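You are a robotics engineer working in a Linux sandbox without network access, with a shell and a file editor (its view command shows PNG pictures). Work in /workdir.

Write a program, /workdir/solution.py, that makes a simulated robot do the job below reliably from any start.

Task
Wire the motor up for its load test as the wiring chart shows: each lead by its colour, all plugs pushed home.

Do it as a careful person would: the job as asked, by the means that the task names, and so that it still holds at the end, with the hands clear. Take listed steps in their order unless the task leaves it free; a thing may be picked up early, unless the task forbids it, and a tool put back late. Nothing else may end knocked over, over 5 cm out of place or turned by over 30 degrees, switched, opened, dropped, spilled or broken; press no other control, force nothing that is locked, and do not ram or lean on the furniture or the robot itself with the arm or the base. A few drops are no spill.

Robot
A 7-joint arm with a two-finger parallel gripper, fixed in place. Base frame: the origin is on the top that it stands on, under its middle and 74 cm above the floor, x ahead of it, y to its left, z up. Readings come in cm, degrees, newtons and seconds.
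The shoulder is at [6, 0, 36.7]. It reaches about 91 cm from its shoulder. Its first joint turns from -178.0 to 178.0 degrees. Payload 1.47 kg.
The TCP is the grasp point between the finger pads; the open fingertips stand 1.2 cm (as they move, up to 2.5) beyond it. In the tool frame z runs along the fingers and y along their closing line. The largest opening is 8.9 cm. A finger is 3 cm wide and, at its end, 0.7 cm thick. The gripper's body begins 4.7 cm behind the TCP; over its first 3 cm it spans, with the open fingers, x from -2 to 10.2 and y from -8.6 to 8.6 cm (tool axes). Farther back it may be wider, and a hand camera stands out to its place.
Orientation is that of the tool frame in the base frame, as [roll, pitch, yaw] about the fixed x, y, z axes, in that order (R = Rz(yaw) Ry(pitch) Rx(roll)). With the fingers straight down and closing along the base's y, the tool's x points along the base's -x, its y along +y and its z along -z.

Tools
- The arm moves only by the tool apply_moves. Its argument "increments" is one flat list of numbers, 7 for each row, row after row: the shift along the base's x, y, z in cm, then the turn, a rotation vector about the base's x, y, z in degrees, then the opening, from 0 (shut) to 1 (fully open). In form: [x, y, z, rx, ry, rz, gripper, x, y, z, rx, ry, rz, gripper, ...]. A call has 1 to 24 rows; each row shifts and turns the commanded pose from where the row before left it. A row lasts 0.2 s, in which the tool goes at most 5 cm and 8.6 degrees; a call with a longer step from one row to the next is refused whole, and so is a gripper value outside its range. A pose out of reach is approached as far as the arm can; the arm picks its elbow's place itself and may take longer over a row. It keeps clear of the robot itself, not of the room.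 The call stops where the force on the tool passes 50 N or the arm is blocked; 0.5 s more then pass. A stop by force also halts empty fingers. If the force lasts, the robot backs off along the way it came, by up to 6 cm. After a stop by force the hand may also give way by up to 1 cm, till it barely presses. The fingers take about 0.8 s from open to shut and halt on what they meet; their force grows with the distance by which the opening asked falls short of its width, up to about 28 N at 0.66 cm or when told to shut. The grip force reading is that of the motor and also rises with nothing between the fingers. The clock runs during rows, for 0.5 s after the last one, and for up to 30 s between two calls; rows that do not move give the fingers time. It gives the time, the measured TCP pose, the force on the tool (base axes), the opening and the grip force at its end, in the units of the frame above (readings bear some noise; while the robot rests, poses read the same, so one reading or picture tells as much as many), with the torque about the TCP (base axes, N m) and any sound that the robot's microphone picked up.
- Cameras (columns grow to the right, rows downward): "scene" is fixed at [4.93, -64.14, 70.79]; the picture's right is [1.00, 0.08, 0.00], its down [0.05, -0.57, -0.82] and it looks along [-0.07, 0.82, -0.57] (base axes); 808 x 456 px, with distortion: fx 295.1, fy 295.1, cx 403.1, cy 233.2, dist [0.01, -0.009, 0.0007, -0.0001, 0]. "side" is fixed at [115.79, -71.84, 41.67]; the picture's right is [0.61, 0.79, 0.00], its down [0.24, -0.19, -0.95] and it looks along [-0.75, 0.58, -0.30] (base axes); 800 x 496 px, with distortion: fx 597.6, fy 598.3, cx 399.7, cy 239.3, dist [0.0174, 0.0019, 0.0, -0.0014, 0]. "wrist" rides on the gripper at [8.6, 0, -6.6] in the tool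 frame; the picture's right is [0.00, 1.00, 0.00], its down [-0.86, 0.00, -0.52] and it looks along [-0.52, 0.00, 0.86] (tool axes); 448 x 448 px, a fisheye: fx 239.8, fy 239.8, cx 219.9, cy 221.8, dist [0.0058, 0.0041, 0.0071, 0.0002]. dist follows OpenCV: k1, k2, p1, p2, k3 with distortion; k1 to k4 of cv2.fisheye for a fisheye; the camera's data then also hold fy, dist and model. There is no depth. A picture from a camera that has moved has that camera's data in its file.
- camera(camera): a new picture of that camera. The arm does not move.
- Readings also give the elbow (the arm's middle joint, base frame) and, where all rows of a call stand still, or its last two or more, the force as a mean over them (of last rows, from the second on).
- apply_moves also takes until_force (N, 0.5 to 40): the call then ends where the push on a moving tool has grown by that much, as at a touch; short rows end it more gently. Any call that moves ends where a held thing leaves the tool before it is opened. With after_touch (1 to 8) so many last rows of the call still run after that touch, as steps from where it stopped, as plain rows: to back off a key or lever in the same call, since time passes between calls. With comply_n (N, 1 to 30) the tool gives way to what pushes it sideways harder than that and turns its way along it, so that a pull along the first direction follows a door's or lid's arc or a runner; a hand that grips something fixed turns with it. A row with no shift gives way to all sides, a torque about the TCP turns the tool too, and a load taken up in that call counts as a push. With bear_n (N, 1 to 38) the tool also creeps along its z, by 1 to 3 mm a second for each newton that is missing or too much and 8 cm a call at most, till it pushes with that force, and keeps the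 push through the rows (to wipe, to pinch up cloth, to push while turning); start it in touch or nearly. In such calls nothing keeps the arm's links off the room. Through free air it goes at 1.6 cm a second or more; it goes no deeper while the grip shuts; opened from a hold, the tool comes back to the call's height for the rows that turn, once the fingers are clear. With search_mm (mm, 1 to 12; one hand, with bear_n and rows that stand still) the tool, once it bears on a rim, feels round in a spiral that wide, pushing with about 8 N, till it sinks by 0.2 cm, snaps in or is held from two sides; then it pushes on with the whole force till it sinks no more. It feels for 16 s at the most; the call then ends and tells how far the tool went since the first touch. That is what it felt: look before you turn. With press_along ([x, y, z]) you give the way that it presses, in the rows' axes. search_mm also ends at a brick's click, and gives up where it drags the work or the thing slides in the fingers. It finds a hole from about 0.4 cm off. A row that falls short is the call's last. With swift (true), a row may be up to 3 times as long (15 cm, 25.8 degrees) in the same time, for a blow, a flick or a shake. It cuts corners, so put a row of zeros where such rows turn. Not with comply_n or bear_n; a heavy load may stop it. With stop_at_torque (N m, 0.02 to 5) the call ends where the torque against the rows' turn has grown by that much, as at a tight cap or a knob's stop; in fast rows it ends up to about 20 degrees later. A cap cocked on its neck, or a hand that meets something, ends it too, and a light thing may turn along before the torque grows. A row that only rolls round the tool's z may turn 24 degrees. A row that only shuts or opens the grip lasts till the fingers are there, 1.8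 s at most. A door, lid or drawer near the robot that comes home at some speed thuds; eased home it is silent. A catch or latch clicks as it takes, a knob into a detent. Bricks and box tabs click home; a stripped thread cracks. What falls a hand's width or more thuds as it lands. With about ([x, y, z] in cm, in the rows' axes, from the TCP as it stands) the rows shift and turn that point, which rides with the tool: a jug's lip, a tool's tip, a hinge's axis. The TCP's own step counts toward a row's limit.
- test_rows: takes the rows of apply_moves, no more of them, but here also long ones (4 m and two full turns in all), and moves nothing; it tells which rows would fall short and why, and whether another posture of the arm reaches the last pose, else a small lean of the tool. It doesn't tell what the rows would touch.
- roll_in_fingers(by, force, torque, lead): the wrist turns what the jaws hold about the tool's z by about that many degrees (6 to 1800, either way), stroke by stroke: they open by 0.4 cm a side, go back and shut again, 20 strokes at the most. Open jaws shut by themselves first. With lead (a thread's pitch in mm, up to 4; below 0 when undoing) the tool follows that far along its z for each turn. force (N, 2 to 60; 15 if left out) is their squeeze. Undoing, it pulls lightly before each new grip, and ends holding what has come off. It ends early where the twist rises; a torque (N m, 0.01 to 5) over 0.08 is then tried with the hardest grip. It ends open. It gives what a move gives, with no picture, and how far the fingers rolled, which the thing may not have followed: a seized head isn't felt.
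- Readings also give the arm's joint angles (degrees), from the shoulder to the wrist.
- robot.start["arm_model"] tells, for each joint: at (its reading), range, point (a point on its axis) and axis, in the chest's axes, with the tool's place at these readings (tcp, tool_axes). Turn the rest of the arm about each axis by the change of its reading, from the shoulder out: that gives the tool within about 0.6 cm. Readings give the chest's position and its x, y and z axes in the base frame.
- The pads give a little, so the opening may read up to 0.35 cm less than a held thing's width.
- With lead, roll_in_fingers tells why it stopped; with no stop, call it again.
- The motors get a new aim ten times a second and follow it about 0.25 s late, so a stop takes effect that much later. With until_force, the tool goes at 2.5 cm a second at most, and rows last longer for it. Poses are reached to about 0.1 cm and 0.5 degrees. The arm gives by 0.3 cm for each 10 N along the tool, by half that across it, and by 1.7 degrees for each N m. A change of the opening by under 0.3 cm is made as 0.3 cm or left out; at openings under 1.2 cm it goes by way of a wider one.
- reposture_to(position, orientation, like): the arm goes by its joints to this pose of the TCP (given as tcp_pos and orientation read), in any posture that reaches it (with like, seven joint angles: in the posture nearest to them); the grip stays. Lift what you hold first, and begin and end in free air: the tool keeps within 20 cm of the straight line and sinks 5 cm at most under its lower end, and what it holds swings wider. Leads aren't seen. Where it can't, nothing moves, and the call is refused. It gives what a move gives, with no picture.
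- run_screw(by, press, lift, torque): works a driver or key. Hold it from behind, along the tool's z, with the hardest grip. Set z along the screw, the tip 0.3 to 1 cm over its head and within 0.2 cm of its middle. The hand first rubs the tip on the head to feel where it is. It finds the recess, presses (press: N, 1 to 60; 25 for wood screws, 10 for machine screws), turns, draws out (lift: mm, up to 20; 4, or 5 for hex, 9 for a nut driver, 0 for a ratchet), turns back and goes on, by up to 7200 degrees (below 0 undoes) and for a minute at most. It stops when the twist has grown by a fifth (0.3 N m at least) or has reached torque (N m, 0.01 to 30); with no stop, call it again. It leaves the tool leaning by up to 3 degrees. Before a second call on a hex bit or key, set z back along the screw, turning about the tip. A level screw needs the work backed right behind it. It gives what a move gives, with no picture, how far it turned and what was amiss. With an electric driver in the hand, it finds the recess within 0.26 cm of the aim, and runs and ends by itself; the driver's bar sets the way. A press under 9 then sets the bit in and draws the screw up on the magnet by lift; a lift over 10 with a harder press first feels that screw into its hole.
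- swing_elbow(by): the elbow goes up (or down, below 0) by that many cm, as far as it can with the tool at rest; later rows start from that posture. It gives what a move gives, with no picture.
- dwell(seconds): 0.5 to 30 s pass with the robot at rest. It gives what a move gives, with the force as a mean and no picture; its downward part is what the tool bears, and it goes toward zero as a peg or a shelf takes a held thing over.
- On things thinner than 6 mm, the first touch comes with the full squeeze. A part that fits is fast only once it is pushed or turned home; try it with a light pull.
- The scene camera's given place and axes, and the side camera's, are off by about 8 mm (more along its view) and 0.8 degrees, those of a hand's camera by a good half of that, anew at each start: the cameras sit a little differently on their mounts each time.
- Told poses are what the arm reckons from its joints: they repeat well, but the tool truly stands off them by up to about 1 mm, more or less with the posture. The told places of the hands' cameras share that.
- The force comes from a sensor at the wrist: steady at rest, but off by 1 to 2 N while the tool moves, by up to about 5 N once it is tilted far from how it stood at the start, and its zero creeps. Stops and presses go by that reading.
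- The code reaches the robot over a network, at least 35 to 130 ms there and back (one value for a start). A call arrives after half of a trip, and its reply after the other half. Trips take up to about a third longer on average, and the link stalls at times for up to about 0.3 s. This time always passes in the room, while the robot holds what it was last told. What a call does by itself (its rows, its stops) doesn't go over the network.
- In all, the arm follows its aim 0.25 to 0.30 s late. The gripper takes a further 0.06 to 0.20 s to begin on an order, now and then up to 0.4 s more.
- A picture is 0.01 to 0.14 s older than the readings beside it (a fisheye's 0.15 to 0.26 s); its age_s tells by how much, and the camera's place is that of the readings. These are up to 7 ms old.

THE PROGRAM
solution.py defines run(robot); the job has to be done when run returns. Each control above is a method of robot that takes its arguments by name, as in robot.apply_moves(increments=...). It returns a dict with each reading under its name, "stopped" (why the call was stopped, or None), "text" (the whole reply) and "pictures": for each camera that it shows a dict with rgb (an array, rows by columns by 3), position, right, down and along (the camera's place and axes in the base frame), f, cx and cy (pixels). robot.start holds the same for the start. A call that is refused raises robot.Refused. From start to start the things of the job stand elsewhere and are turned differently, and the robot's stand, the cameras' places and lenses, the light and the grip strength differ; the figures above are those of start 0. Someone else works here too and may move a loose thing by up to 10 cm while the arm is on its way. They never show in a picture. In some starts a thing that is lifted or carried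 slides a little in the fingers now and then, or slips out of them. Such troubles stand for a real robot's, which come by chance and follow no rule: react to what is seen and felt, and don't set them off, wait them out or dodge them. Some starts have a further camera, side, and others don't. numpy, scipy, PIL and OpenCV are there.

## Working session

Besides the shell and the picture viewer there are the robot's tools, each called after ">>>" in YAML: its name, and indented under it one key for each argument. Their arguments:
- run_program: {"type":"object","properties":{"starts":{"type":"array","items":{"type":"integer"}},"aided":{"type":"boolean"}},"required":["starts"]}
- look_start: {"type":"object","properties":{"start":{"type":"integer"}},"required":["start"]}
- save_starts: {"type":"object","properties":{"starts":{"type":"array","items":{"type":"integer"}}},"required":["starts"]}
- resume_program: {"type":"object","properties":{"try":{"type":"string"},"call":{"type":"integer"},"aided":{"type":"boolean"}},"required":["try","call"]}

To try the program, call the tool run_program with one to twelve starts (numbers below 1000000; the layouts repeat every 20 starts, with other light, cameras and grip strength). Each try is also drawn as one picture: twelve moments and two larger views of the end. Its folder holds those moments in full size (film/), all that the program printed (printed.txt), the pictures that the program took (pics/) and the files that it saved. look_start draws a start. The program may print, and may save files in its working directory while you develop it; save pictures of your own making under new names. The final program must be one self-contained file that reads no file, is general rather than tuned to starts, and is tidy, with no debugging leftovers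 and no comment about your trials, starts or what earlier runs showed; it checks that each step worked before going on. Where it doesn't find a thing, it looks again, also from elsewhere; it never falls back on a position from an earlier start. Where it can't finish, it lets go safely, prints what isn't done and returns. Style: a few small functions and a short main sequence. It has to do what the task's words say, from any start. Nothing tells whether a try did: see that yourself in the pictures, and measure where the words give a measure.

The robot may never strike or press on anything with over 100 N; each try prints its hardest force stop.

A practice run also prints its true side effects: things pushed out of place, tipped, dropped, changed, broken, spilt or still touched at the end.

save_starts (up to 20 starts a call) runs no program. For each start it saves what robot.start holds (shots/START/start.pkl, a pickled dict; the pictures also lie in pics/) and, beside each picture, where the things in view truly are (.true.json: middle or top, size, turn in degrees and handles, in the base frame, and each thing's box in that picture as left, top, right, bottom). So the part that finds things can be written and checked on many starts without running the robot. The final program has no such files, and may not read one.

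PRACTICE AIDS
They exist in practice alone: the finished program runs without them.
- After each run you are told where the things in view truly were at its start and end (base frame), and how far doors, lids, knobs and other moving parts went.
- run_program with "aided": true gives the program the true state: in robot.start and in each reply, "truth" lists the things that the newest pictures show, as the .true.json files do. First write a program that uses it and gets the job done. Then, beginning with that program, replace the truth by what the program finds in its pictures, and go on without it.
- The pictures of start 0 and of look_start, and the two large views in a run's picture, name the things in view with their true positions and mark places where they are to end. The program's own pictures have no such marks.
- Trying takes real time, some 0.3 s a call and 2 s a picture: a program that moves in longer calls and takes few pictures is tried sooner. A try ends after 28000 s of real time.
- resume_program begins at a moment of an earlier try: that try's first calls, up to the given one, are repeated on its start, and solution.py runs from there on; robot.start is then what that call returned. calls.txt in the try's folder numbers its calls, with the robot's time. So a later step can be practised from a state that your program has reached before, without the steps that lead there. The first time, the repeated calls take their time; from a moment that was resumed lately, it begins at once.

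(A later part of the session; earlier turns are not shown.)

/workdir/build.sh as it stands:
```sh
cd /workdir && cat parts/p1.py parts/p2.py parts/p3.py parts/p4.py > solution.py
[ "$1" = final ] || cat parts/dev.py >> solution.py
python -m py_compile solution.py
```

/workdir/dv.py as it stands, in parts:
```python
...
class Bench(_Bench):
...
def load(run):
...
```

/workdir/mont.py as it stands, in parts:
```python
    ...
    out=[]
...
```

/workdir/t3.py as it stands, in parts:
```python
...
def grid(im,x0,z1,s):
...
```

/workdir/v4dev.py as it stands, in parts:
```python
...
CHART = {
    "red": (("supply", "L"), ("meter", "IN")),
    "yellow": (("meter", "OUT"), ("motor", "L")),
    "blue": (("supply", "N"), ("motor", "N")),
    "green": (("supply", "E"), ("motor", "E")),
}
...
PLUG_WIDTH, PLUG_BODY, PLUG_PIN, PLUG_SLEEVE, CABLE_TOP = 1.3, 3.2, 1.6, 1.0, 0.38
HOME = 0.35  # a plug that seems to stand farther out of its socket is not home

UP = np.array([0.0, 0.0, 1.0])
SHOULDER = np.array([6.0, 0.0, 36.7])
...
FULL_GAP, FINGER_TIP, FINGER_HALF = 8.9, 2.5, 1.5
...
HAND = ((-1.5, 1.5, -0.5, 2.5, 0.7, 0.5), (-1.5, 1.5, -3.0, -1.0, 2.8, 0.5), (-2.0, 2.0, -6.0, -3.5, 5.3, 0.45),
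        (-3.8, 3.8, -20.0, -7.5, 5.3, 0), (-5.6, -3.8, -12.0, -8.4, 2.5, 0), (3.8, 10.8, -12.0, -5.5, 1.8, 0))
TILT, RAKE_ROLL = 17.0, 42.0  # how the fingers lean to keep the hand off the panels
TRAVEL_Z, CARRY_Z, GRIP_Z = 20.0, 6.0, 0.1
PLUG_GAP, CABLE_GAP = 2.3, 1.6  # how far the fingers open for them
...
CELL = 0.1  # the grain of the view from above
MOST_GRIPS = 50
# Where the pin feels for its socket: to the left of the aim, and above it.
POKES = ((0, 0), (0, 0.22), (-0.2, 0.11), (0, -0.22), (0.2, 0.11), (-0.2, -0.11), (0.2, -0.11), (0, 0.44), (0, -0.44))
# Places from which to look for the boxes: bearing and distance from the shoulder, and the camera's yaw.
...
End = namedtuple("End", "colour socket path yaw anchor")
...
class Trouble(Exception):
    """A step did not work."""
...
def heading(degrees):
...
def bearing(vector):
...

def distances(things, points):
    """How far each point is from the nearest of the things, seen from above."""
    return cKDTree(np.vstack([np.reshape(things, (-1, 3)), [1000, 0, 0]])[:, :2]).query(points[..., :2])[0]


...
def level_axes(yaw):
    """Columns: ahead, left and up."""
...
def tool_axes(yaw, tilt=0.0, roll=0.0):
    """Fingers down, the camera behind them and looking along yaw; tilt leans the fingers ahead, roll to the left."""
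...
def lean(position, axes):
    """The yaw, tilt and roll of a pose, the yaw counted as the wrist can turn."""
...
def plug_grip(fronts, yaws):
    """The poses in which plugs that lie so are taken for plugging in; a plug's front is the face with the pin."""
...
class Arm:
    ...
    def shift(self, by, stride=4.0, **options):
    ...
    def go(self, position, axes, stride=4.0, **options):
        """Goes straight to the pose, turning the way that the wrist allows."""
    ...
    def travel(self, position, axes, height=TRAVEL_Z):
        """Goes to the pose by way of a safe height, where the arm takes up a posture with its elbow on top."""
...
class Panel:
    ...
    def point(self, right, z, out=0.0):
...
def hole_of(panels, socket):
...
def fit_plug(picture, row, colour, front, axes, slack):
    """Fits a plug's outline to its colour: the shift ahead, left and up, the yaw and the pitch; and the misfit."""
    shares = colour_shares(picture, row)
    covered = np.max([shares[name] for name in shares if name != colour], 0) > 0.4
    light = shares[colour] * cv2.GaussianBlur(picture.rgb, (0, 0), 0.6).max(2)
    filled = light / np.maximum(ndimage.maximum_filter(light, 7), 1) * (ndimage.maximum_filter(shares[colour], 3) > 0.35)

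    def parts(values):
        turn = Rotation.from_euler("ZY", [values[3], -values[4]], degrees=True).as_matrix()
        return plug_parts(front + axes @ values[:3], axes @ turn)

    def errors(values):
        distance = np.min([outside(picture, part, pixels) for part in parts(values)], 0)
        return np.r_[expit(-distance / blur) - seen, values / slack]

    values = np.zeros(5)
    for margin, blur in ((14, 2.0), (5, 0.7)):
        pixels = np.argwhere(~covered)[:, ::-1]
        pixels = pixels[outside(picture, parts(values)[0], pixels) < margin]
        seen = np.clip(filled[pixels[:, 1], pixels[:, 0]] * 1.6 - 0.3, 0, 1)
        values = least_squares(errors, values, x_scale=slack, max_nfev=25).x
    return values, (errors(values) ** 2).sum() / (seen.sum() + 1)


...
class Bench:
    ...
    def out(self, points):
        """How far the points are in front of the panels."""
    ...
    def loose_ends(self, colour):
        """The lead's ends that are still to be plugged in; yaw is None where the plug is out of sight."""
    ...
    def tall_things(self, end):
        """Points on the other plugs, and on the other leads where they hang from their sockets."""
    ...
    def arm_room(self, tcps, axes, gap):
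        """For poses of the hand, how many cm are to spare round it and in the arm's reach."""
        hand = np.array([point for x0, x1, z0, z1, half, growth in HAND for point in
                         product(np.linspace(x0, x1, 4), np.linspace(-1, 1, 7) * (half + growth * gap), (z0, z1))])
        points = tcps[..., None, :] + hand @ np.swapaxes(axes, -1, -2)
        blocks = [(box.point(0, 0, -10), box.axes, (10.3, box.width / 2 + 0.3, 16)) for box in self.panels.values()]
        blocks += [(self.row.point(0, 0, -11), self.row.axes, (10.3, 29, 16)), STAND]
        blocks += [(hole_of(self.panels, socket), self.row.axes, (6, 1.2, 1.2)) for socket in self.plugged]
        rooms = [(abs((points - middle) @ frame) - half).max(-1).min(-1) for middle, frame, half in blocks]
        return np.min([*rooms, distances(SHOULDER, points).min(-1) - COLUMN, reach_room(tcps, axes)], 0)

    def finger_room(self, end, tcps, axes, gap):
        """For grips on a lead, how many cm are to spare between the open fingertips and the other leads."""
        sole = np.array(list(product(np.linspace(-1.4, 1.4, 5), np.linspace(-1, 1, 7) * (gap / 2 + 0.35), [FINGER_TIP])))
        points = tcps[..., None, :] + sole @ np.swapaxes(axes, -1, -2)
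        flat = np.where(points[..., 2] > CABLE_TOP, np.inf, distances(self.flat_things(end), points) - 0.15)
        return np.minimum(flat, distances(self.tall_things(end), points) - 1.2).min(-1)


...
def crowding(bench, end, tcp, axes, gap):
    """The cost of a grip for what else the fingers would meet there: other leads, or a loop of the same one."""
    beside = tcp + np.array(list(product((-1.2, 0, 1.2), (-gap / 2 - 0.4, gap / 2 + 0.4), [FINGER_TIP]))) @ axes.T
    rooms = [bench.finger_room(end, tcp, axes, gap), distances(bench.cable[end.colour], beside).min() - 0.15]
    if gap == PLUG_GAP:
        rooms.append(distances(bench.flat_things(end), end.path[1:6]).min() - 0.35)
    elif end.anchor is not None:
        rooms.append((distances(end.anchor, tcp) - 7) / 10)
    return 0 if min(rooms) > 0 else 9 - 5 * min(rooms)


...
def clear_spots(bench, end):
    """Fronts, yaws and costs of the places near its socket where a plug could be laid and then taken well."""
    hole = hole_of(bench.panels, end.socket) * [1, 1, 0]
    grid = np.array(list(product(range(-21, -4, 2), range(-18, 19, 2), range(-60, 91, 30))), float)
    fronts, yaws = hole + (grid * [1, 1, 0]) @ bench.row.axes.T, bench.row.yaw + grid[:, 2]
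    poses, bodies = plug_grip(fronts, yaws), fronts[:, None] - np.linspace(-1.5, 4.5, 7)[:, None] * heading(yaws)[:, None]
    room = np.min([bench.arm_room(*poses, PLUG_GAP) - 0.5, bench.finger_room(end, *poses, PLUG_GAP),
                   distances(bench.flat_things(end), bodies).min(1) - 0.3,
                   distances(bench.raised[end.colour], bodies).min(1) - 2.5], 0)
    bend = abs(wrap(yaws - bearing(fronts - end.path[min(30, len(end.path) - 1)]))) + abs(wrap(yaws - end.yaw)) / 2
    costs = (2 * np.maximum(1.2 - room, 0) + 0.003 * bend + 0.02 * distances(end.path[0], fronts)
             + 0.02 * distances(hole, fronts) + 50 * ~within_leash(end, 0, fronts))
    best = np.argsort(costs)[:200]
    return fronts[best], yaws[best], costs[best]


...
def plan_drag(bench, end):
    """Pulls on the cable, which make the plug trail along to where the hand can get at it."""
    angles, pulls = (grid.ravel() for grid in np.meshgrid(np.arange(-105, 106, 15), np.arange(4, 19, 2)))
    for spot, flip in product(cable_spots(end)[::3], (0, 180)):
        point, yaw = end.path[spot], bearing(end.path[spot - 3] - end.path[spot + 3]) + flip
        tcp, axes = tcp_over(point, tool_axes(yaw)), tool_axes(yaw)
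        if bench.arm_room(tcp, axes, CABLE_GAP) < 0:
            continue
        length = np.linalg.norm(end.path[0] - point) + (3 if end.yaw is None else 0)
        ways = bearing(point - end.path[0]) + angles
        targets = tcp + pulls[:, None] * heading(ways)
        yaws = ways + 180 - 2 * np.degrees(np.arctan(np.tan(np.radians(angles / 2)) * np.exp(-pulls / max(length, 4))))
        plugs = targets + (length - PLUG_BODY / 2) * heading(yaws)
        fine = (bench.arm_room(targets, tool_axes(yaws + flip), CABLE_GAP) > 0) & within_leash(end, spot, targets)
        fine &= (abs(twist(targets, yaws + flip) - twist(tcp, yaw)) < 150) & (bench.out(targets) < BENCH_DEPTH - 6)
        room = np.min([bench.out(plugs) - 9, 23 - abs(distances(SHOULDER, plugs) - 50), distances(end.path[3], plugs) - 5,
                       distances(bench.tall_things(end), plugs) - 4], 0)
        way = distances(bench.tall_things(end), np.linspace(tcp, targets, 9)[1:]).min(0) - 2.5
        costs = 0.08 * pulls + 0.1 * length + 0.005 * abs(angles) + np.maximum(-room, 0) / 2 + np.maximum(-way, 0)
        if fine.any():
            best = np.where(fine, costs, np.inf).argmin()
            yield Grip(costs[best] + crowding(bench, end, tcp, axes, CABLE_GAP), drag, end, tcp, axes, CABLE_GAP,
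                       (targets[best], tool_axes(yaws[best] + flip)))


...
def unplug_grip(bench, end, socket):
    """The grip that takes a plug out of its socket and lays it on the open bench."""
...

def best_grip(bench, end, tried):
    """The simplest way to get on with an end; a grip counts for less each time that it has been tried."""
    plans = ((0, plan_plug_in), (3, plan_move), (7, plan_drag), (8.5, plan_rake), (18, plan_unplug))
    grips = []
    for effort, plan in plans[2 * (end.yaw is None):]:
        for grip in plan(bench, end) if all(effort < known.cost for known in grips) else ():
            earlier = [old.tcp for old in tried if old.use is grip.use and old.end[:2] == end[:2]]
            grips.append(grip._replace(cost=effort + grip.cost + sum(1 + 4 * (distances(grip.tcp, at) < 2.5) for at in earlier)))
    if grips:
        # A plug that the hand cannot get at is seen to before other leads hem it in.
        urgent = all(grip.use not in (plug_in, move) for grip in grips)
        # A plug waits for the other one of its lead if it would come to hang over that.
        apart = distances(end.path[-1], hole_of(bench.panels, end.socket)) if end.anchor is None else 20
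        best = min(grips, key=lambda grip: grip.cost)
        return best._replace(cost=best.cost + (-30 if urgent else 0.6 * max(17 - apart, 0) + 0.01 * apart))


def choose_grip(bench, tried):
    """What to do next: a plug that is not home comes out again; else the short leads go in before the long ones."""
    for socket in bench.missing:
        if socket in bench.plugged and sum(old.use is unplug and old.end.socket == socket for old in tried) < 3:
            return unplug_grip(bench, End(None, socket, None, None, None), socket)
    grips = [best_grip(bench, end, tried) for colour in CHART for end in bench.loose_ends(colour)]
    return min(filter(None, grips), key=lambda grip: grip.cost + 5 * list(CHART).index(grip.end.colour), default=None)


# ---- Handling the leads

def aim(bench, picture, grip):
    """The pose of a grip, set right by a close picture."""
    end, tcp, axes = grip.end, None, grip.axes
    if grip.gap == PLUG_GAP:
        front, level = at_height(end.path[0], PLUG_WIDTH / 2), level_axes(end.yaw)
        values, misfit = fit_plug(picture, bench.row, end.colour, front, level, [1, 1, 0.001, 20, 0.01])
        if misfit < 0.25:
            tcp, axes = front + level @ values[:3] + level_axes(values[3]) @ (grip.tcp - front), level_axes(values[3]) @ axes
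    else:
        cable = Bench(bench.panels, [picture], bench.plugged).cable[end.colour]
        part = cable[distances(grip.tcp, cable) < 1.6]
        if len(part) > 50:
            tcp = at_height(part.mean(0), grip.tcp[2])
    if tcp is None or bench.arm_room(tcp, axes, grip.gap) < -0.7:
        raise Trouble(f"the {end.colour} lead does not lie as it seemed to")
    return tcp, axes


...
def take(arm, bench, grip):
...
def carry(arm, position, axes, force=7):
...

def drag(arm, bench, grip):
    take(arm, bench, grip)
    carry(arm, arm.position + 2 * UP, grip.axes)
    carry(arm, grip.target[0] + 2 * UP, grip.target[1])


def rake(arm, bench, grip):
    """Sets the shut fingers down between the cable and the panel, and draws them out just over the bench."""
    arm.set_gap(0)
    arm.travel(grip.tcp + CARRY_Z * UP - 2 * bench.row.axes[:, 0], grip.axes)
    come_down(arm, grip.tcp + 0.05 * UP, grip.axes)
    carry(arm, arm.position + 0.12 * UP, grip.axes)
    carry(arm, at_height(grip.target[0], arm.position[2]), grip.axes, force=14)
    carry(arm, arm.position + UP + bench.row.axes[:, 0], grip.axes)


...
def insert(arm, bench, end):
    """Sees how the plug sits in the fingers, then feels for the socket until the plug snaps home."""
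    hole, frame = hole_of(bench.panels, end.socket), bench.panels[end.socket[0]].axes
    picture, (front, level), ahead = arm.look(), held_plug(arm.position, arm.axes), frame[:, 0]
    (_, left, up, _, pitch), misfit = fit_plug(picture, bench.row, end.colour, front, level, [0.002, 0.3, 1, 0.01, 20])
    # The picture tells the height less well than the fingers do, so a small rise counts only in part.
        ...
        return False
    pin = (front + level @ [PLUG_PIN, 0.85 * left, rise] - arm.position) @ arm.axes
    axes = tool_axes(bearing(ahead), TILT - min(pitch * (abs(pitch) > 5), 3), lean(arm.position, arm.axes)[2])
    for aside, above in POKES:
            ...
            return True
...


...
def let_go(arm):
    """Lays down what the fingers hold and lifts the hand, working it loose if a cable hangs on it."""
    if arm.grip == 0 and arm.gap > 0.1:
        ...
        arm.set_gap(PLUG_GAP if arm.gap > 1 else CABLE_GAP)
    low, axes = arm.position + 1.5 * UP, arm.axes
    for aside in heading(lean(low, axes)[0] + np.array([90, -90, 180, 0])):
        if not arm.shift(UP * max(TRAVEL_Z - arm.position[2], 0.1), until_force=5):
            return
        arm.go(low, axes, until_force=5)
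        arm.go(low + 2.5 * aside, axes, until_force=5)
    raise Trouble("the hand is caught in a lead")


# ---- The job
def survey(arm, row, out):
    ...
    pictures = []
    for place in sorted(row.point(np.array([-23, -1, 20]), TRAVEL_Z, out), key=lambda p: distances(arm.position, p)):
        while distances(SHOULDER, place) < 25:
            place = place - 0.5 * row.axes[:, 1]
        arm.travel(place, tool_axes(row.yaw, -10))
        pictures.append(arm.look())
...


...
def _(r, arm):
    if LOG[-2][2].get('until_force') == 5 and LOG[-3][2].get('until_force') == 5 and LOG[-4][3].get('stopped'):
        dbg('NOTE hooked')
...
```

```bash
cd /workdir && cat > ed.py <<'E'
class F:
    def __init__(s,n): s.p=f'/workdir/parts/{n}.py'; s.s=open(s.p).read()
    def rep(s,a,b):
        assert s.s.count(a)==1,(a,s.s.count(a)); s.s=s.s.replace(a,b); s.save()
    def between(s,a,b,new):
        i=s.s.index(a); j=s.s.index(b,i) if b else len(s.s); s.s=s.s[:i]+new+s.s[j:]; s.save()
    def save(s): open(s.p,'w').write(s.s)
E
python - <<'E'
from ed import F
f=F('p1')
f.rep("HOME = 0.35","HOME = 0.45")
f.rep("TRAVEL_Z, CARRY_Z, GRIP_Z = 20.0, 6.0, 0.1","TRAVEL_Z, SURVEY_Z, CARRY_Z, GRIP_Z = 27.0, 20.0, 6.0, 0.1")
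f.rep("MOST_GRIPS = 50","MOST_GRIPS = 70")
f.rep(", (0.2, -0.11), (0, 0.44), (0, -0.44))",", (0.2, -0.11))")
f=F('p3')
f.rep('''    filled = light / np.maximum(ndimage.maximum_filter(light, 7), 1) * (ndimage.maximum_filter(shares[colour], 3) > 0.35)
''','''    filled = light / np.maximum(ndimage.maximum_filter(light, 7), 1)
    filled *= ndimage.maximum_filter(shares[colour], 3) > 0.35
''')
f.rep('''        sole = np.array(list(product(np.linspace(-1.4, 1.4, 5), np.linspace(-1, 1, 7) * (gap / 2 + 0.35), [FINGER_TIP])))
''','''        sole = lattice(np.linspace(-1.4, 1.4, 5), np.linspace(-1, 1, 7) * (gap / 2 + 0.35), [FINGER_TIP])
''')
f.rep('''        hand = np.array([point for x0, x1, z0, z1, half, growth in HAND for point in
                         product(np.linspace(x0, x1, 4), np.linspace(-1, 1, 7) * (half + growth * gap), (z0, z1))])
''','''        hand = np.vstack([lattice(np.linspace(x0, x1, 4), np.linspace(-1, 1, 7) * (half + growth * gap), (z0, z1))
                          for x0, x1, z0, z1, half, growth in HAND])
''')
f=F('p1')
f.rep('''def distances(''','''def lattice(*values):
    return np.array(list(product(*values)), float)


def distances(''')
f=F('p4')
f.rep("np.array(list(product((-1.2, 0, 1.2), (-gap / 2 - 0.4, gap / 2 + 0.4), [FINGER_TIP])))","lattice((-1.2, 0, 1.2), (-gap / 2 - 0.4, gap / 2 + 0.4), [FINGER_TIP])")
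f.rep("np.array(list(product(range(-21, -4, 2), range(-18, 19, 2), range(-60, 91, 30))), float)","lattice(range(-21, -4, 2), range(-18, 19, 2), range(-60, 91, 30))")
f.rep('''    poses, bodies = plug_grip(fronts, yaws), fronts[:, None] - np.linspace(-1.5, 4.5, 7)[:, None] * heading(yaws)[:, None]
''','''    poses = plug_grip(fronts, yaws)
    bodies = fronts[:, None] - np.linspace(-1.5, 4.5, 7)[:, None] * heading(yaws)[:, None]
''')
f.rep("angles, pulls = (grid.ravel() for grid in np.meshgrid(np.arange(-105, 106, 15), np.arange(4, 19, 2)))","pulls, angles = lattice(range(4, 19, 2), range(-105, 106, 15)).T")
f.rep('''        room = np.min([bench.out(plugs) - 9, 23 - abs(distances(SHOULDER, plugs) - 50), distances(end.path[3], plugs) - 5,
                       distances(bench.tall_things(end), plugs) - 4], 0)
''','''        room = np.min([bench.out(plugs) - 9, 23 - abs(distances(SHOULDER, plugs) - 50),
                       distances(end.path[3], plugs) - 5, distances(bench.tall_things(end), plugs) - 4], 0)
''')
f.between("def best_grip","# ---- Handling",'''def best_grip(bench, end, tried):
    """The simplest way to get on with an end, or None; a grip costs more each time that its like has been tried."""
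    plans = ((0, plan_plug_in), (3, plan_move), (7, plan_drag), (8.5, plan_rake), (30, plan_unplug))
    grips = []
    for effort, plan in plans[2 * (end.yaw is None):]:
        for grip in plan(bench, end) if all(effort < known.cost for known in grips) else ():
            earlier = [old.tcp for old in tried if old.use is grip.use and old.end[:2] == end[:2]]
            repeats = sum(5 if distances(grip.tcp, tcp) < 2.5 else 1 for tcp in earlier)
            grips.append(grip._replace(cost=effort + grip.cost + repeats))
    return min(grips, key=lambda grip: grip.cost, default=None)


def turn_of(bench, grip):
    """The lowest goes first: plugs that are hard to get at, before other leads hem them in; then the short leads."""
    end, rank = grip.end, list(CHART).index(grip.end.colour)
    if grip.cost > 7:
        return grip.cost + rank - 20
    # A plug waits for the other one of its lead if it would come to hang over that.
    apart = distances(end.path[-1], hole_of(bench.panels, end.socket)) if end.anchor is None else 20
    return grip.cost + 5 * rank + 0.6 * max(17 - apart, 0) + 0.01 * apart


def choose_grip(bench, tried):
    """What to do next, or None. A plug that is in its socket but not home comes out for a fresh try."""
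    for socket in bench.missing:
        if socket in bench.plugged and sum(old.use is unplug and old.end.socket == socket for old in tried) < 3:
            return unplug_grip(bench, End(None, socket, None, None, None), socket)
    grips = [best_grip(bench, end, tried) for colour in CHART for end in bench.loose_ends(colour)]
    return min(filter(None, grips), key=lambda grip: turn_of(bench, grip), default=None)


''')
f.rep('''            tcp, axes = front + level @ values[:3] + level_axes(values[3]) @ (grip.tcp - front), level_axes(values[3]) @ axes
''','''            turn = level_axes(values[3])
            tcp, axes = front + level @ values[:3] + turn @ (grip.tcp - front), turn @ axes
''')
f.between("def drag(","def rake(",'''def drag(arm, bench, grip):
    """Pulls the cable, then goes back a little, off any other cable that the fingers have pushed along."""
    take(arm, bench, grip)
    target, axes = grip.target
    carry(arm, arm.position + 2 * UP, grip.axes)
    carry(arm, target + 2 * UP, axes)
    carry(arm, arm.position + 1.5 * heading(bearing(grip.tcp - target)), axes)


''')
f.rep("    axes = tool_axes(bearing(ahead), TILT - min(pitch * (abs(pitch) > 5), 3), lean(arm.position, arm.axes)[2])",
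"""    # The pin starts a degree up, as the arm gives by that much under the push.
    axes = tool_axes(bearing(ahead), TILT + 1 - min(0.6 * pitch, 4), lean(arm.position, arm.axes)[2])""")
f.between("    low, axes = arm.position + 1.5","    raise Trouble(\"the hand is caught",'''    low, axes = arm.position + 1.5 * UP, arm.axes
    for _ in range(4):
        if not arm.shift(UP * max(TRAVEL_Z - arm.position[2], 0.1), until_force=5):
            return
        pull = np.array(arm.reply["contact_force"])
        arm.go(low, axes, until_force=8)
        low = arm.position + 3 * heading(bearing(pull - arm.reply["contact_force"]))
        arm.go(low, axes, until_force=5)
''')
f.rep("lifts the hand, working it loose if a cable hangs on it.","lifts the hand; if a cable hangs on it, goes back and gives that slack.")
f.rep("row.point(np.array([-23, -1, 20]), TRAVEL_Z, out)","row.point(np.array([-23, -1, 20]), SURVEY_Z, out)")
f.rep("arm.travel(place, tool_axes(row.yaw, -10))","arm.travel(place, tool_axes(row.yaw, -10), SURVEY_Z if pictures else TRAVEL_Z)")
f=F('dev')
f.rep("LOG[-2][2].get('until_force') == 5 and LOG[-3][2].get('until_force') == 5","LOG[-2][2].get('until_force') == 5 and LOG[-3][2].get('until_force') == 8")
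E
sh build.sh; awk 'length>120{print FILENAME": "FNR": "length}' parts/p[1-4].py; sed -i 's/np.round(cost,2)//' t10.py; python - <<'E'
from dv import *
LOG,KEEP,panels,pics=load('019_start6')
for i in (0,6,8,9,10,11,12):
    n,plugged,g=KEEP['steps'][i]
    b=Bench(panels,[p for p in pics if p.n<=n][-3:],plugged)
    gs=[best_grip(b,e,[]) for c in CHART for e in b.loose_ends(c)]
    print(i,len(plugged),' '.join(f'{g.end.colour[0]}:{g.use.__name__}:{g.cost:.1f}/{turn_of(b,g):.1f}' for g in gs if g))
E
```

```text
0 0 r:rake:9.2/-10.8 r:rake:9.2/-10.8 y:move:4.4/11.0 y:move:3.6/8.9 b:plug_in:0.0/10.6 b:drag:9.3/-8.7 g:drag:10.5/-6.5 g:plug_in:0.0/15.7
6 1 r:plug_in:0.0/0.2 y:move:4.4/11.0 y:plug_in:0.0/5.3 b:plug_in:0.0/10.5 b:move:3.7/14.1 g:plug_in:0.0/15.5 g:plug_in:0.0/15.5
8 3 y:plug_in:13.6/-5.4 b:plug_in:0.0/10.5 b:move:3.7/14.1 g:plug_in:0.0/15.5 g:drag:9.6/-7.4
9 4 y:plug_in:13.5/-5.5 b:move:3.7/13.9 g:drag:9.7/-7.3 g:plug_in:0.0/15.5
10 4 y:plug_in:13.5/-5.5 b:plug_in:0.0/10.2 g:plug_in:0.0/15.5 g:drag:9.7/-7.3
11 5 y:plug_in:13.7/-5.3 g:plug_in:0.0/15.5 g:drag:10.4/-6.6
12 6 y:plug_in:13.5/-5.5 g:drag:10.4/-6.6
```

```bash
cd /workdir && cp solution.py v5dev.py
```

```text
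(no output)
```

>>> run_program:
  starts: [20,21,22,23,26,28,30,31,36,37,38,39]

```text
start 20: the program ran to its end; ended at 1999 s after 865 calls; force stops 0; side effects: none; picture: runs/023_start20/film.png
truly, at the start (base frame, cm): red test lead middle [33.2, -12.0, 0.3]; red test plug middle [18.9, -7.8, 0.7], turned 175.0 degrees; red test plug middle [47.5, -16.2, 0.7], turned 125.0 degrees; yellow test lead middle [70.2, -17.7, 0.6]; yellow test plug middle [58.9, -25.6, 0.7], turned 51.0 degrees; yellow test plug middle [84.6, -14.8, 0.7], turned 157.0 degrees; blue test lead middle [55.0, -15.1, 0.3]; blue test plug middle [26.2, -9.1, 0.7], turned 139.0 degrees; blue test plug middle [83.6, -20.8, 0.7], turned -159.0 degrees; green test lead middle [42.8, -20.8, 0.3]; green test plug middle [9.4, -26.7, 0.7], turned -155.0 degrees; green test plug middle [76.2, -14.8, 0.7], turned 14.0 degrees
truly, at the end (base frame, cm): red test lead middle [40.1, -16.0, 3.4]; red test plug middle [46.8, -7.8, 4.2], turned 77.0 degrees; red test plug middle [35.8, -7.8, 4.2], turned -176.0 degrees; yellow test lead middle [58.5, -15.9, 2.4]; yellow test plug middle [53.2, -7.8, 4.2], turned 155.0 degrees; yellow test plug middle [64.2, -7.8, 4.2], turned -12.0 degrees; blue test lead middle [49.1, -20.3, 1.5]; blue test plug middle [31.0, -7.8, 4.2], turned 94.0 degrees; blue test plug middle [69.0, -7.8, 4.2], turned -11.0 degrees; green test lead middle [49.0, -19.0, 1.6]; green test plug middle [26.2, -7.8, 4.2], turned 105.0 degrees; green test plug middle [73.8, -7.8, 4.2], turned -138.0 degrees

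start 21: the program ran to its end; ended at 1119 s after 529 calls; force stops 0; side effects: none; picture: runs/023_start21/film.png
truly, at the start (base frame, cm): red test lead middle [37.4, -15.2, 0.5]; red test plug middle [23.0, -18.6, 0.7], turned 43.0 degrees; red test plug middle [51.6, -10.6, 0.7], turned 50.0 degrees; yellow test lead middle [55.3, -17.4, 0.5]; yellow test plug middle [40.5, -19.5, 0.7], turned 5.0 degrees; yellow test plug middle [70.0, -15.4, 0.8], turned 93.0 degrees; blue test lead middle [54.6, -19.7, 0.3]; blue test plug middle [25.7, -14.2, 0.7], turned -128.0 degrees; blue test plug middle [83.4, -25.3, 0.7], turned 94.0 degrees; green test lead middle [48.9, -21.1, 0.3]; green test plug middle [15.7, -27.8, 0.7], turned 158.0 degrees; green test plug middle [82.1, -14.4, 0.7], turned 131.0 degrees
truly, at the end (base frame, cm): red test lead middle [39.8, -15.8, 3.0]; red test plug middle [35.8, -7.8, 4.2], turned 157.0 degrees; red test plug middle [46.8, -7.8, 4.2], turned -173.0 degrees; yellow test lead middle [59.9, -16.0, 3.4]; yellow test plug middle [53.2, -7.8, 4.2], turned -16.0 degrees; yellow test plug middle [64.2, -7.8, 4.2], turned -43.0 degrees; blue test lead middle [52.3, -18.8, 1.7]; blue test plug middle [31.0, -7.8, 4.2], turned 123.0 degrees; blue test plug middle [69.0, -7.8, 4.2], turned 180.0 degrees; green test lead middle [49.4, -19.9, 1.4]; green test plug middle [26.2, -7.8, 4.2], turned 43.0 degrees; green test plug middle [73.8, -7.8, 4.2], turned -179.0 degrees

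start 22: the program ran to its end; ended at 2926 s after 1212 calls; force stops 0; side effects: none; picture: runs/023_start22/film.png
truly, at the start (base frame, cm): red test lead middle [28.2, -10.9, 0.3]; red test plug middle [20.5, 1.8, 0.7], turned 118.0 degrees; red test plug middle [36.3, -23.4, 0.7], turned 88.0 degrees; yellow test lead middle [41.8, -39.9, 0.5]; yellow test plug middle [30.3, -30.5, 0.7], turned -36.0 degrees; yellow test plug middle [52.8, -50.0, 0.7], turned -160.0 degrees; blue test lead middle [42.3, -31.7, 0.3]; blue test plug middle [22.3, -10.2, 0.7], turned 140.0 degrees; blue test plug middle [62.3, -53.2, 0.7], turned 118.0 degrees; green test lead middle [38.5, -37.1, 0.3]; green test plug middle [17.1, -10.8, 0.7], turned 163.0 degrees; green test plug middle [60.0, -63.3, 0.7], turned 156.0 degrees
truly, at the end (base frame, cm): red test lead middle [32.3, -26.7, 3.5]; red test plug middle [33.9, -16.7, 4.2], turned -45.0 degrees; red test plug middle [41.7, -24.4, 4.2], turned -45.0 degrees; yellow test lead middle [44.9, -39.4, 3.3]; yellow test plug middle [46.3, -29.0, 4.2], turned 127.0 degrees; yellow test plug middle [54.0, -36.8, 4.2], turned -49.0 degrees; blue test lead middle [36.8, -33.7, 2.1]; blue test plug middle [57.4, -40.1, 4.2], turned -26.0 degrees; blue test plug middle [30.6, -13.3, 4.2], turned -83.0 degrees; green test lead middle [38.8, -35.3, 1.5]; green test plug middle [27.1, -9.9, 4.2], turned 132.0 degrees; green test plug middle [60.8, -43.5, 4.2], turned 80.0 degrees

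start 23: the program ran to its end; ended at 1795 s after 795 calls; force stops 0; side effects: none; picture: runs/023_start23/film.png
truly, at the start (base frame, cm): red test lead middle [26.5, -11.1, 0.3]; red test plug middle [20.9, 2.7, 0.7], turned 127.0 degrees; red test plug middle [32.2, -24.9, 0.7], turned 71.0 degrees; yellow test lead middle [48.9, -38.7, 0.3]; yellow test plug middle [39.4, -27.2, 0.7], turned 165.0 degrees; yellow test plug middle [58.3, -50.2, 0.7], turned 117.0 degrees; blue test lead middle [33.3, -34.3, 0.3]; blue test plug middle [17.1, -10.0, 0.7], turned 78.0 degrees; blue test plug middle [49.7, -57.0, 0.7], turned -136.0 degrees; green test lead middle [36.4, -39.9, 0.3]; green test plug middle [12.2, -16.0, 0.7], turned 141.0 degrees; green test plug middle [60.5, -63.6, 0.7], turned 179.0 degrees
truly, at the end (base frame, cm): red test lead middle [32.4, -27.1, 4.0]; red test plug middle [34.0, -16.7, 4.2], turned -70.0 degrees; red test plug middle [41.7, -24.4, 4.2], turned -154.0 degrees; yellow test lead middle [46.8, -39.2, 2.8]; yellow test plug middle [46.3, -29.0, 4.2], turned 122.0 degrees; yellow test plug middle [54.0, -36.8, 4.2], turned 159.0 degrees; blue test lead middle [37.2, -33.0, 1.5]; blue test plug middle [30.6, -13.3, 4.2], turned 69.0 degrees; blue test plug middle [57.4, -40.1, 4.2], turned -56.0 degrees; green test lead middle [34.4, -35.4, 1.5]; green test plug middle [27.2, -9.9, 4.2], turned 133.0 degrees; green test plug middle [60.8, -43.5, 4.2], turned -117.0 degrees

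start 26: the program ran to its end; ended at 2534 s after 1258 calls; force stops 0; side effects: none; picture: runs/023_start26/film.png
truly, at the start (base frame, cm): red test lead middle [31.9, -4.4, 0.3]; red test plug middle [17.4, -1.1, 0.7], turned -178.0 degrees; red test plug middle [46.4, -7.6, 0.7], turned 127.0 degrees; yellow test lead middle [69.1, -11.8, 0.4]; yellow test plug middle [54.5, -12.7, 0.7], turned 11.0 degrees; yellow test plug middle [83.9, -12.0, 0.7], turned 136.0 degrees; blue test lead middle [57.4, -14.8, 0.3]; blue test plug middle [28.9, -8.6, 0.7], turned -144.0 degrees; blue test plug middle [86.4, -18.9, 0.7], turned 161.0 degrees; green test lead middle [40.6, -13.4, 0.3]; green test plug middle [6.7, -15.6, 0.7], turned -161.0 degrees; green test plug middle [74.3, -10.9, 0.7], turned 3.0 degrees
truly, at the end (base frame, cm): red test lead middle [40.0, -10.8, 2.8]; red test plug middle [35.8, -2.8, 4.2], turned 40.0 degrees; red test plug middle [46.8, -2.8, 4.2], turned -153.0 degrees; yellow test lead middle [60.3, -10.7, 2.9]; yellow test plug middle [53.2, -2.8, 4.2], turned -4.0 degrees; yellow test plug middle [64.2, -2.8, 4.2], turned -180.0 degrees; blue test lead middle [52.5, -13.3, 2.2]; blue test plug middle [31.0, -2.8, 4.2], turned 6.0 degrees; blue test plug middle [69.0, -2.8, 4.2], turned -157.0 degrees; green test lead middle [50.1, -13.6, 1.4]; green test plug middle [26.2, -2.8, 4.2], turned 13.0 degrees; green test plug middle [73.8, -2.8, 4.2], turned 170.0 degrees

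start 28: the program ran to its end; ended at 1550 s after 696 calls; force stops 0; side effects: none; picture: runs/023_start28/film.png
truly, at the start (base frame, cm): red test lead middle [40.8, -12.7, 0.5]; red test plug middle [26.5, -16.2, 0.7], turned 135.0 degrees; red test plug middle [54.9, -7.8, 0.7], turned 172.0 degrees; yellow test lead middle [64.0, -9.5, 0.3]; yellow test plug middle [49.1, -10.7, 0.7], turned -134.0 degrees; yellow test plug middle [78.8, -8.3, 0.7], turned -174.0 degrees; blue test lead middle [49.3, -12.6, 0.3]; blue test plug middle [19.9, -12.1, 0.7], turned -178.0 degrees; blue test plug middle [78.7, -13.1, 0.7], turned -175.0 degrees; green test lead middle [42.2, -22.4, 0.3]; green test plug middle [8.3, -23.6, 0.7], turned -145.0 degrees; green test plug middle [76.0, -21.2, 0.7], turned -155.0 degrees
truly, at the end (base frame, cm): red test lead middle [41.0, -16.0, 3.2]; red test plug middle [35.8, -7.8, 4.2], turned 0.0 degrees; red test plug middle [46.8, -7.8, 4.2], turned 0.0 degrees; yellow test lead middle [59.3, -16.0, 3.2]; yellow test plug middle [53.2, -7.8, 4.2], turned 180.0 degrees; yellow test plug middle [64.2, -7.8, 4.2], turned -152.0 degrees; blue test lead middle [50.0, -16.1, 1.4]; blue test plug middle [31.0, -7.8, 4.2], turned -3.0 degrees; blue test plug middle [69.0, -7.8, 4.2], turned -164.0 degrees; green test lead middle [49.5, -20.7, 1.5]; green test plug middle [26.2, -7.8, 4.2], turned 65.0 degrees; green test plug middle [73.8, -7.8, 4.2], turned -104.0 degrees

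start 30: the program ran to its end; ended at 1185 s after 587 calls; force stops 0; side effects: none; picture: runs/023_start30/film.png
truly, at the start (base frame, cm): red test lead middle [28.3, -19.1, 0.3]; red test plug middle [14.6, -24.0, 0.7], turned 111.0 degrees; red test plug middle [42.0, -13.7, 0.7], turned 86.0 degrees; yellow test lead middle [59.9, -20.3, 0.4]; yellow test plug middle [46.4, -26.4, 0.7], turned 27.0 degrees; yellow test plug middle [73.9, -15.2, 0.7], turned -157.0 degrees; blue test lead middle [50.0, -22.3, 0.4]; blue test plug middle [22.0, -14.8, 0.7], turned -10.0 degrees; blue test plug middle [78.3, -28.7, 0.7], turned -114.0 degrees; green test lead middle [46.0, -27.3, 0.3]; green test plug middle [12.7, -34.0, 0.7], turned -153.0 degrees; green test plug middle [79.0, -20.3, 0.7], turned 168.0 degrees
truly, at the end (base frame, cm): red test lead middle [39.6, -19.7, 2.5]; red test plug middle [35.8, -12.8, 4.2], turned 114.0 degrees; red test plug middle [46.8, -12.8, 4.2], turned -19.0 degrees; yellow test lead middle [60.1, -20.8, 3.0]; yellow test plug middle [53.2, -12.8, 4.2], turned 147.0 degrees; yellow test plug middle [64.2, -12.8, 4.2], turned -63.0 degrees; blue test lead middle [52.0, -24.1, 1.6]; blue test plug middle [31.0, -12.8, 4.2], turned 6.0 degrees; blue test plug middle [69.0, -12.8, 4.2], turned -20.0 degrees; green test lead middle [48.8, -25.3, 1.4]; green test plug middle [26.2, -12.8, 4.2], turned 17.0 degrees; green test plug middle [73.8, -12.8, 4.2], turned -172.0 degrees

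start 31: the program ran to its end; ended at 2428 s after 1074 calls; force stops 0; side effects: none; picture: runs/023_start31/film.png
truly, at the start (base frame, cm): red test lead middle [32.4, -19.0, 0.4]; red test plug middle [17.6, -20.8, 0.7], turned 162.0 degrees; red test plug middle [47.3, -17.2, 0.7], turned 8.0 degrees; yellow test lead middle [72.8, -10.1, 0.3]; yellow test plug middle [57.9, -11.8, 0.7], turned -141.0 degrees; yellow test plug middle [87.2, -7.1, 0.7], turned -156.0 degrees; blue test lead middle [57.9, -15.8, 0.3]; blue test plug middle [29.2, -10.8, 0.7], turned -126.0 degrees; blue test plug middle [86.6, -21.8, 0.7], turned 41.0 degrees; green test lead middle [41.3, -17.6, 0.4]; green test plug middle [7.6, -19.8, 0.7], turned -152.0 degrees; green test plug middle [74.8, -15.9, 0.7], turned 5.0 degrees
truly, at the end (base frame, cm): red test lead middle [40.2, -15.9, 2.8]; red test plug middle [35.8, -7.8, 4.2], turned 30.0 degrees; red test plug middle [46.8, -7.8, 4.2], turned -36.0 degrees; yellow test lead middle [59.1, -16.1, 3.3]; yellow test plug middle [53.2, -7.8, 4.2], turned 171.0 degrees; yellow test plug middle [64.2, -7.8, 4.2], turned -73.0 degrees; blue test lead middle [52.1, -17.9, 1.8]; blue test plug middle [31.0, -7.8, 4.2], turned 42.0 degrees; blue test plug middle [69.0, -7.8, 4.2], turned -167.0 degrees; green test lead middle [48.7, -20.3, 1.8]; green test plug middle [26.2, -7.8, 4.2], turned -2.0 degrees; green test plug middle [73.8, -7.8, 4.2], turned -123.0 degrees

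start 36: the program ran to its end; ended at 1558 s after 721 calls; force stops 0; side effects: none; picture: runs/023_start36/film.png
truly, at the start (base frame, cm): red test lead middle [22.5, -15.3, 0.3]; red test plug middle [7.7, -14.4, 0.7], turned -169.0 degrees; red test plug middle [37.4, -16.2, 0.7], turned 136.0 degrees; yellow test lead middle [61.2, -17.8, 0.3]; yellow test plug middle [46.5, -19.6, 0.7], turned -162.0 degrees; yellow test plug middle [76.1, -17.0, 0.7], turned -168.0 degrees; blue test lead middle [40.8, -25.9, 0.3]; blue test plug middle [12.1, -21.8, 0.7], turned 103.0 degrees; blue test plug middle [69.9, -29.4, 0.7], turned 68.0 degrees; green test lead middle [36.2, -24.5, 0.3]; green test plug middle [2.9, -30.6, 0.7], turned -139.0 degrees; green test plug middle [69.6, -18.7, 0.7], turned -120.0 degrees
truly, at the end (base frame, cm): red test lead middle [40.7, -20.9, 3.1]; red test plug middle [35.8, -12.8, 4.2], turned 172.0 degrees; red test plug middle [46.8, -12.8, 4.2], turned -180.0 degrees; yellow test lead middle [59.2, -21.1, 3.4]; yellow test plug middle [53.2, -12.8, 4.2], turned 36.0 degrees; yellow test plug middle [64.2, -12.8, 4.2], turned -33.0 degrees; blue test lead middle [48.5, -22.4, 2.0]; blue test plug middle [31.0, -12.8, 4.2], turned -144.0 degrees; blue test plug middle [69.0, -12.8, 4.2], turned -169.0 degrees; green test lead middle [47.9, -23.6, 1.6]; green test plug middle [26.2, -12.8, 4.2], turned 129.0 degrees; green test plug middle [73.8, -12.8, 4.2], turned 177.0 degrees

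start 37: the program ran to its end; ended at 1721 s after 756 calls; force stops 0; side effects: none; picture: runs/023_start37/film.png
truly, at the start (base frame, cm): red test lead middle [29.8, -11.7, 0.3]; red test plug middle [15.1, -12.9, 0.7], turned 158.0 degrees; red test plug middle [44.5, -8.4, 0.7], turned 167.0 degrees; yellow test lead middle [55.7, -17.2, 0.3]; yellow test plug middle [41.1, -19.8, 0.7], turned -134.0 degrees; yellow test plug middle [70.4, -14.6, 0.7], turned 178.0 degrees; blue test lead middle [43.0, -13.5, 0.3]; blue test plug middle [13.7, -16.7, 0.7], turned -169.0 degrees; blue test plug middle [72.2, -10.1, 0.7], turned -175.0 degrees; green test lead middle [42.7, -30.5, 0.3]; green test plug middle [8.8, -29.5, 0.7], turned -148.0 degrees; green test plug middle [76.6, -31.5, 0.7], turned -158.0 degrees
truly, at the end (base frame, cm): red test lead middle [42.2, -16.0, 4.0]; red test plug middle [35.8, -7.8, 4.2], turned 0.0 degrees; red test plug middle [46.8, -7.8, 4.2], turned -2.0 degrees; yellow test lead middle [59.8, -16.0, 3.3]; yellow test plug middle [53.2, -7.8, 4.2], turned 69.0 degrees; yellow test plug middle [64.2, -7.8, 4.2], turned 129.0 degrees; blue test lead middle [49.1, -16.7, 1.7]; blue test plug middle [31.0, -7.8, 4.2], turned -38.0 degrees; blue test plug middle [69.0, -7.8, 4.2], turned -62.0 degrees; green test lead middle [49.9, -20.9, 1.5]; green test plug middle [26.2, -7.8, 4.2], turned 50.0 degrees; green test plug middle [73.8, -7.8, 4.2], turned -129.0 degrees

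start 38: the program ran to its end; ended at 1336 s after 622 calls; force stops 0; side effects: none; picture: runs/023_start38/film.png
truly, at the start (base frame, cm): red test lead middle [32.6, -13.3, 0.3]; red test plug middle [18.7, -18.0, 0.7], turned 151.0 degrees; red test plug middle [46.5, -8.9, 0.7], turned 31.0 degrees; yellow test lead middle [74.9, -10.2, 0.3]; yellow test plug middle [61.2, -15.9, 0.7], turned -124.0 degrees; yellow test plug middle [88.7, -4.5, 0.7], turned -167.0 degrees; blue test lead middle [46.3, -10.9, 0.3]; blue test plug middle [17.1, -13.3, 0.7], turned 118.0 degrees; blue test plug middle [75.6, -8.7, 0.7], turned -140.0 degrees; green test lead middle [49.9, -22.7, 0.3]; green test plug middle [16.0, -21.6, 0.7], turned -148.0 degrees; green test plug middle [83.8, -23.8, 0.7], turned -158.0 degrees
truly, at the end (base frame, cm): red test lead middle [39.6, -15.4, 2.4]; red test plug middle [35.8, -7.8, 4.2], turned 73.0 degrees; red test plug middle [46.8, -7.8, 4.2], turned -122.0 degrees; yellow test lead middle [57.4, -16.0, 4.4]; yellow test plug middle [53.2, -7.8, 4.2], turned -87.0 degrees; yellow test plug middle [64.2, -7.8, 4.2], turned 0.0 degrees; blue test lead middle [50.8, -19.1, 1.7]; blue test plug middle [31.0, -7.8, 4.2], turned 6.0 degrees; blue test plug middle [69.0, -7.8, 4.2], turned -145.0 degrees; green test lead middle [49.6, -20.0, 1.4]; green test plug middle [26.2, -7.8, 4.2], turned -173.0 degrees; green test plug middle [73.8, -7.8, 4.2], turned -105.0 degrees

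start 39: the program ran to its end; ended at 1872 s after 851 calls; force stops 0; side effects: none; picture: runs/023_start39/film.png
truly, at the start (base frame, cm): red test lead middle [40.2, -9.3, 0.3]; red test plug middle [25.6, -12.6, 0.7], turned -154.0 degrees; red test plug middle [54.7, -6.0, 0.7], turned 147.0 degrees; yellow test lead middle [58.6, -9.7, 0.8]; yellow test plug middle [45.0, -3.7, 0.7], turned 30.0 degrees; yellow test plug middle [72.5, -15.2, 0.7], turned -162.0 degrees; blue test lead middle [56.2, -16.6, 0.3]; blue test plug middle [27.4, -22.0, 0.7], turned 41.0 degrees; blue test plug middle [85.5, -13.3, 0.7], turned -163.0 degrees; green test lead middle [41.9, -20.6, 0.3]; green test plug middle [8.5, -15.5, 0.7], turned 179.0 degrees; green test plug middle [75.4, -25.8, 0.7], turned -178.0 degrees
truly, at the end (base frame, cm): red test lead middle [41.3, -8.6, 3.3]; red test plug middle [35.8, -2.8, 4.2], turned 160.0 degrees; red test plug middle [46.8, -2.8, 4.2], turned 0.0 degrees; yellow test lead middle [58.4, -11.1, 3.5]; yellow test plug middle [53.2, -2.8, 4.2], turned 15.0 degrees; yellow test plug middle [64.2, -2.8, 4.2], turned -16.0 degrees; blue test lead middle [50.4, -15.0, 1.7]; blue test plug middle [31.0, -2.8, 4.2], turned 14.0 degrees; blue test plug middle [69.0, -2.8, 4.2], turned -106.0 degrees; green test lead middle [52.0, -13.3, 1.9]; green test plug middle [26.2, -2.8, 4.2], turned -10.0 degrees; green test plug middle [73.8, -2.8, 4.2], turned -154.0 degrees
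```

```bash
cd /workdir && python summ.py 023; python pk.py 023 1
```

```text
023_start20 b~ r> b> r r> R. r R. Y. g> Y. b B. b B. g> !548:fingers did not get all way down g> !567:fingers did not get all way down g> !589:lead is caught g> G !635:fingers did not get all way down g> !654:fingers did not get all way down g> g !698:fingers did not get all way down G !717:fingers did not get all way down g G. g G. [862] END 8 short 0.24 cpu 134
023_start21 r~ R. r R. y> Y. y Y. B. b B. G. G. [526] END 8 short 0.21 cpu 50
023_start22 r~ [70] refused reposture_to [26.4, -14. r~ !86:fingers did not get all way down [87] refused reposture_to [26.4, -14. b> [99] refused reposture_to [24.25, -15 [112] refused reposture_to [26.4, -14 r~ [132] refused reposture_to [26.4, -14 b> b> r~ [202] refused reposture_to [26.4, -14 r> [214] refused reposture_to [22.75, -1 [227] refused reposture_to [26.4, -14 g> !245:fingers did not get all way down r g> r> b> g> b> b> y> !439:fingers did not get all way down y> y> Y. b~ g> b> R. [645] refused reposture_to [26.4, -14 r R. Y. b b B !838:blue plug did not go in b B. [905] refused reposture_to [26.4, -14 b B. !976:lead is caught b> b G. [1068] refused reposture_to [26.4, -1 B. g> G. [1198] END 8 short 0.21 cpu 227
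023_start23 r~ y~ y> r~ b> [147] refused reposture_to [21.56, -1 [160] refused reposture_to [26.55, -1 g> [172] refused reposture_to [16.93, -2 [185] refused reposture_to [26.55, -1 g> r~ [222] refused reposture_to [27.84, -1 !231: 3: arm was blocked (arm near robo r~ [253] refused reposture_to [26.55, -1 r> r> R. [343] refused reposture_to [26.55, -1 r R. y> b> y Y. Y. B. [614] refused reposture_to [26.55, -1 b B. G. [723] refused reposture_to [26.55, -1 G. [783] END 8 short 0.21 cpu 103
023_start26 r~ r~ r~ r> g> [147] refused reposture_to [21.45, -1 R..... r R.. Y !336: 2: held thing left tool; commande y Y. Y. B. b B....... !701:blue plug did not go in b B. g> !797:fingers missed lead g> !818:fingers missed lead g> !839:fingers missed lead g> !860:fingers missed lead g> !881:fingers missed lead g> !902:fingers missed lead g> !923:fingers missed lead g> !944:fingers missed lead g> !965:fingers missed lead g> !986:fingers missed lead g> !1007:fingers missed lead g> G....... !1130:green plug did not go in G. G.... [1254] END 8 short 0.1 cpu 135
023_start28 r~ !66:fingers did not get all way down r> y~ y~ b> b~ y~ y~ y> r R. y> r [346] refused reposture_to [27.31, -2 R. Y. y> !461:fingers did not get all way down Y. B. B. G [604] refused reposture_to [9.82, -23. G. [691] END 8 short 0.24 cpu 79
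023_start30 r~ [75] refused reposture_to [26.9, -16. y> b~ [120] refused reposture_to [26.9, -16 R. [163] refused reposture_to [26.9, -16 r R. Y.. y Y. B. B. [455] refused reposture_to [26.9, -16 G.... [523] refused reposture_to [26.9, -16 G. [579] END 8 short 0.2 cpu 48
023_start31 y~ b~ b> y~ g> y~ y~ y> y> y> g> g> !318:fingers did not get all way down [319] refused reposture_to [28.49, -1 Y.... r g> r> g~ R. R. y g> g~ g> g~ g> g> Y. g> G !841: 7: held thing left tool; commande g B. B. G. g G. [1070] END 8 short 0.08 cpu 184
023_start36 r~ [75] refused reposture_to [27.04, -16 r~ [95] refused reposture_to [27.04, -16 r> [107] refused reposture_to [19.88, -1 [120] refused reposture_to [27.04, -1 y> y> r R.. r [281] refused reposture_to [27.04, -1 R.. [337] refused reposture_to [27.04, -1 y> Y. y Y. B. [515] refused reposture_to [27.04, -1 B. g> g> G. [654] refused reposture_to [27.04, -1 G. [710] END 8 short 0.19 cpu 74
023_start37 r~ r~ r> b> [132] refused reposture_to [20.57, -1 r~ r> r> b~ y> R.. r y> y> R. y> Y. Y. B. b B. G. G. [752] END 8 short 0.19 cpu 88
023_start38 r~ b~ y> b~ b~ b> R. r R. Y.... Y. B. B. G. g G. [619] END 8 short 0.16 cpu 55
023_start39 r> r> r> [112] refused reposture_to [18.83, -1 R. g> [181] refused reposture_to [20.41, -1 R. B. y Y !322:lead is caught N< y> r r y> Y. r R. y Y. B. G. g [729] refused reposture_to [24.17, -1 g [754] refused reposture_to [23.3, -12 g> [779] refused reposture_to [27.19, -1 G. [843] END 8 short 0.24 cpu 126
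23_start26 [170] red ('supply', 'L') gap 1.32 [0.0, 0.01, 0.07, 0.0, -0.19] 0.02  |  1.0@30 -0.06@30 -0.03@14 -0.02@14 1.59@25S
23_start26 [268] red ('meter', 'IN') gap 1.35 [0.0, 0.03, -0.14, 0.0, -1.82] 0.01  |  0.88@29 1.56@24S
23_start26 [534] blue ('motor', 'N') gap 1.32 [0.0, -0.01, -0.31, -0.0, -1.84] 0.01  |  2.47@29 2.48@30 2.49@25 2.42@29 2.41@1 2.44@29 2.47@20
23_start26 [1043] green ('motor', 'E') gap 1.32 [0.0, 0.01, -0.19, -0.0, -7.47] 0.1  |  0.03@10 0.15@10 0.04@10 1.09@28 0.02@28 0.01@9 0.04@9
23_start26 [1181] green ('motor', 'E') gap 1.32 [0.0, -0.01, -0.21, -0.0, -3.4] 0.03  |  -0.08@10 -0.08@10 -0.09@10 1.71@25S
23_start30 [244] yellow ('motor', 'L') gap 1.32 [0.0, 0.11, 0.05, -0.0, -4.35] 0.08  |  0.79@28 1.7@18S
23_start30 [465] green ('supply', 'E') gap 1.32 [0.0, 0.09, -0.18, -0.0, -0.28] 0.02  |  1.44@28 -0.17@28 -0.17@12 1.41@13S
23_start31 [329] yellow ('motor', 'L') gap 1.32 [-0.0, 0.08, 0.33, 0.0, 5.16] 0.01  |  0.48@24 0.5@23 0.49@23 2.03@15S
23_start36 [205] red ('meter', 'IN') gap 1.32 [0.0, 0.03, 0.04, 0.0, -3.43] 0.02  |  1.37@27 1.72@17S
23_start36 [291] red ('supply', 'L') gap 1.81 [0.0, 0.0, -0.12, 0.0, 3.68] 0.01  |  1.29@28 1.65@15S
23_start37 [270] red ('supply', 'L') gap 1.31 [-0.0, 0.07, -0.01, 0.0, 2.46] 0.02  |  1.13@32 1.74@23S
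23_start38 [302] yellow ('motor', 'L') gap 1.83 [-0.0, 0.15, 0.2, -0.0, -0.49] 0.09  |  0.2@11 0.2@12 0.23@14 1.85@25S
```

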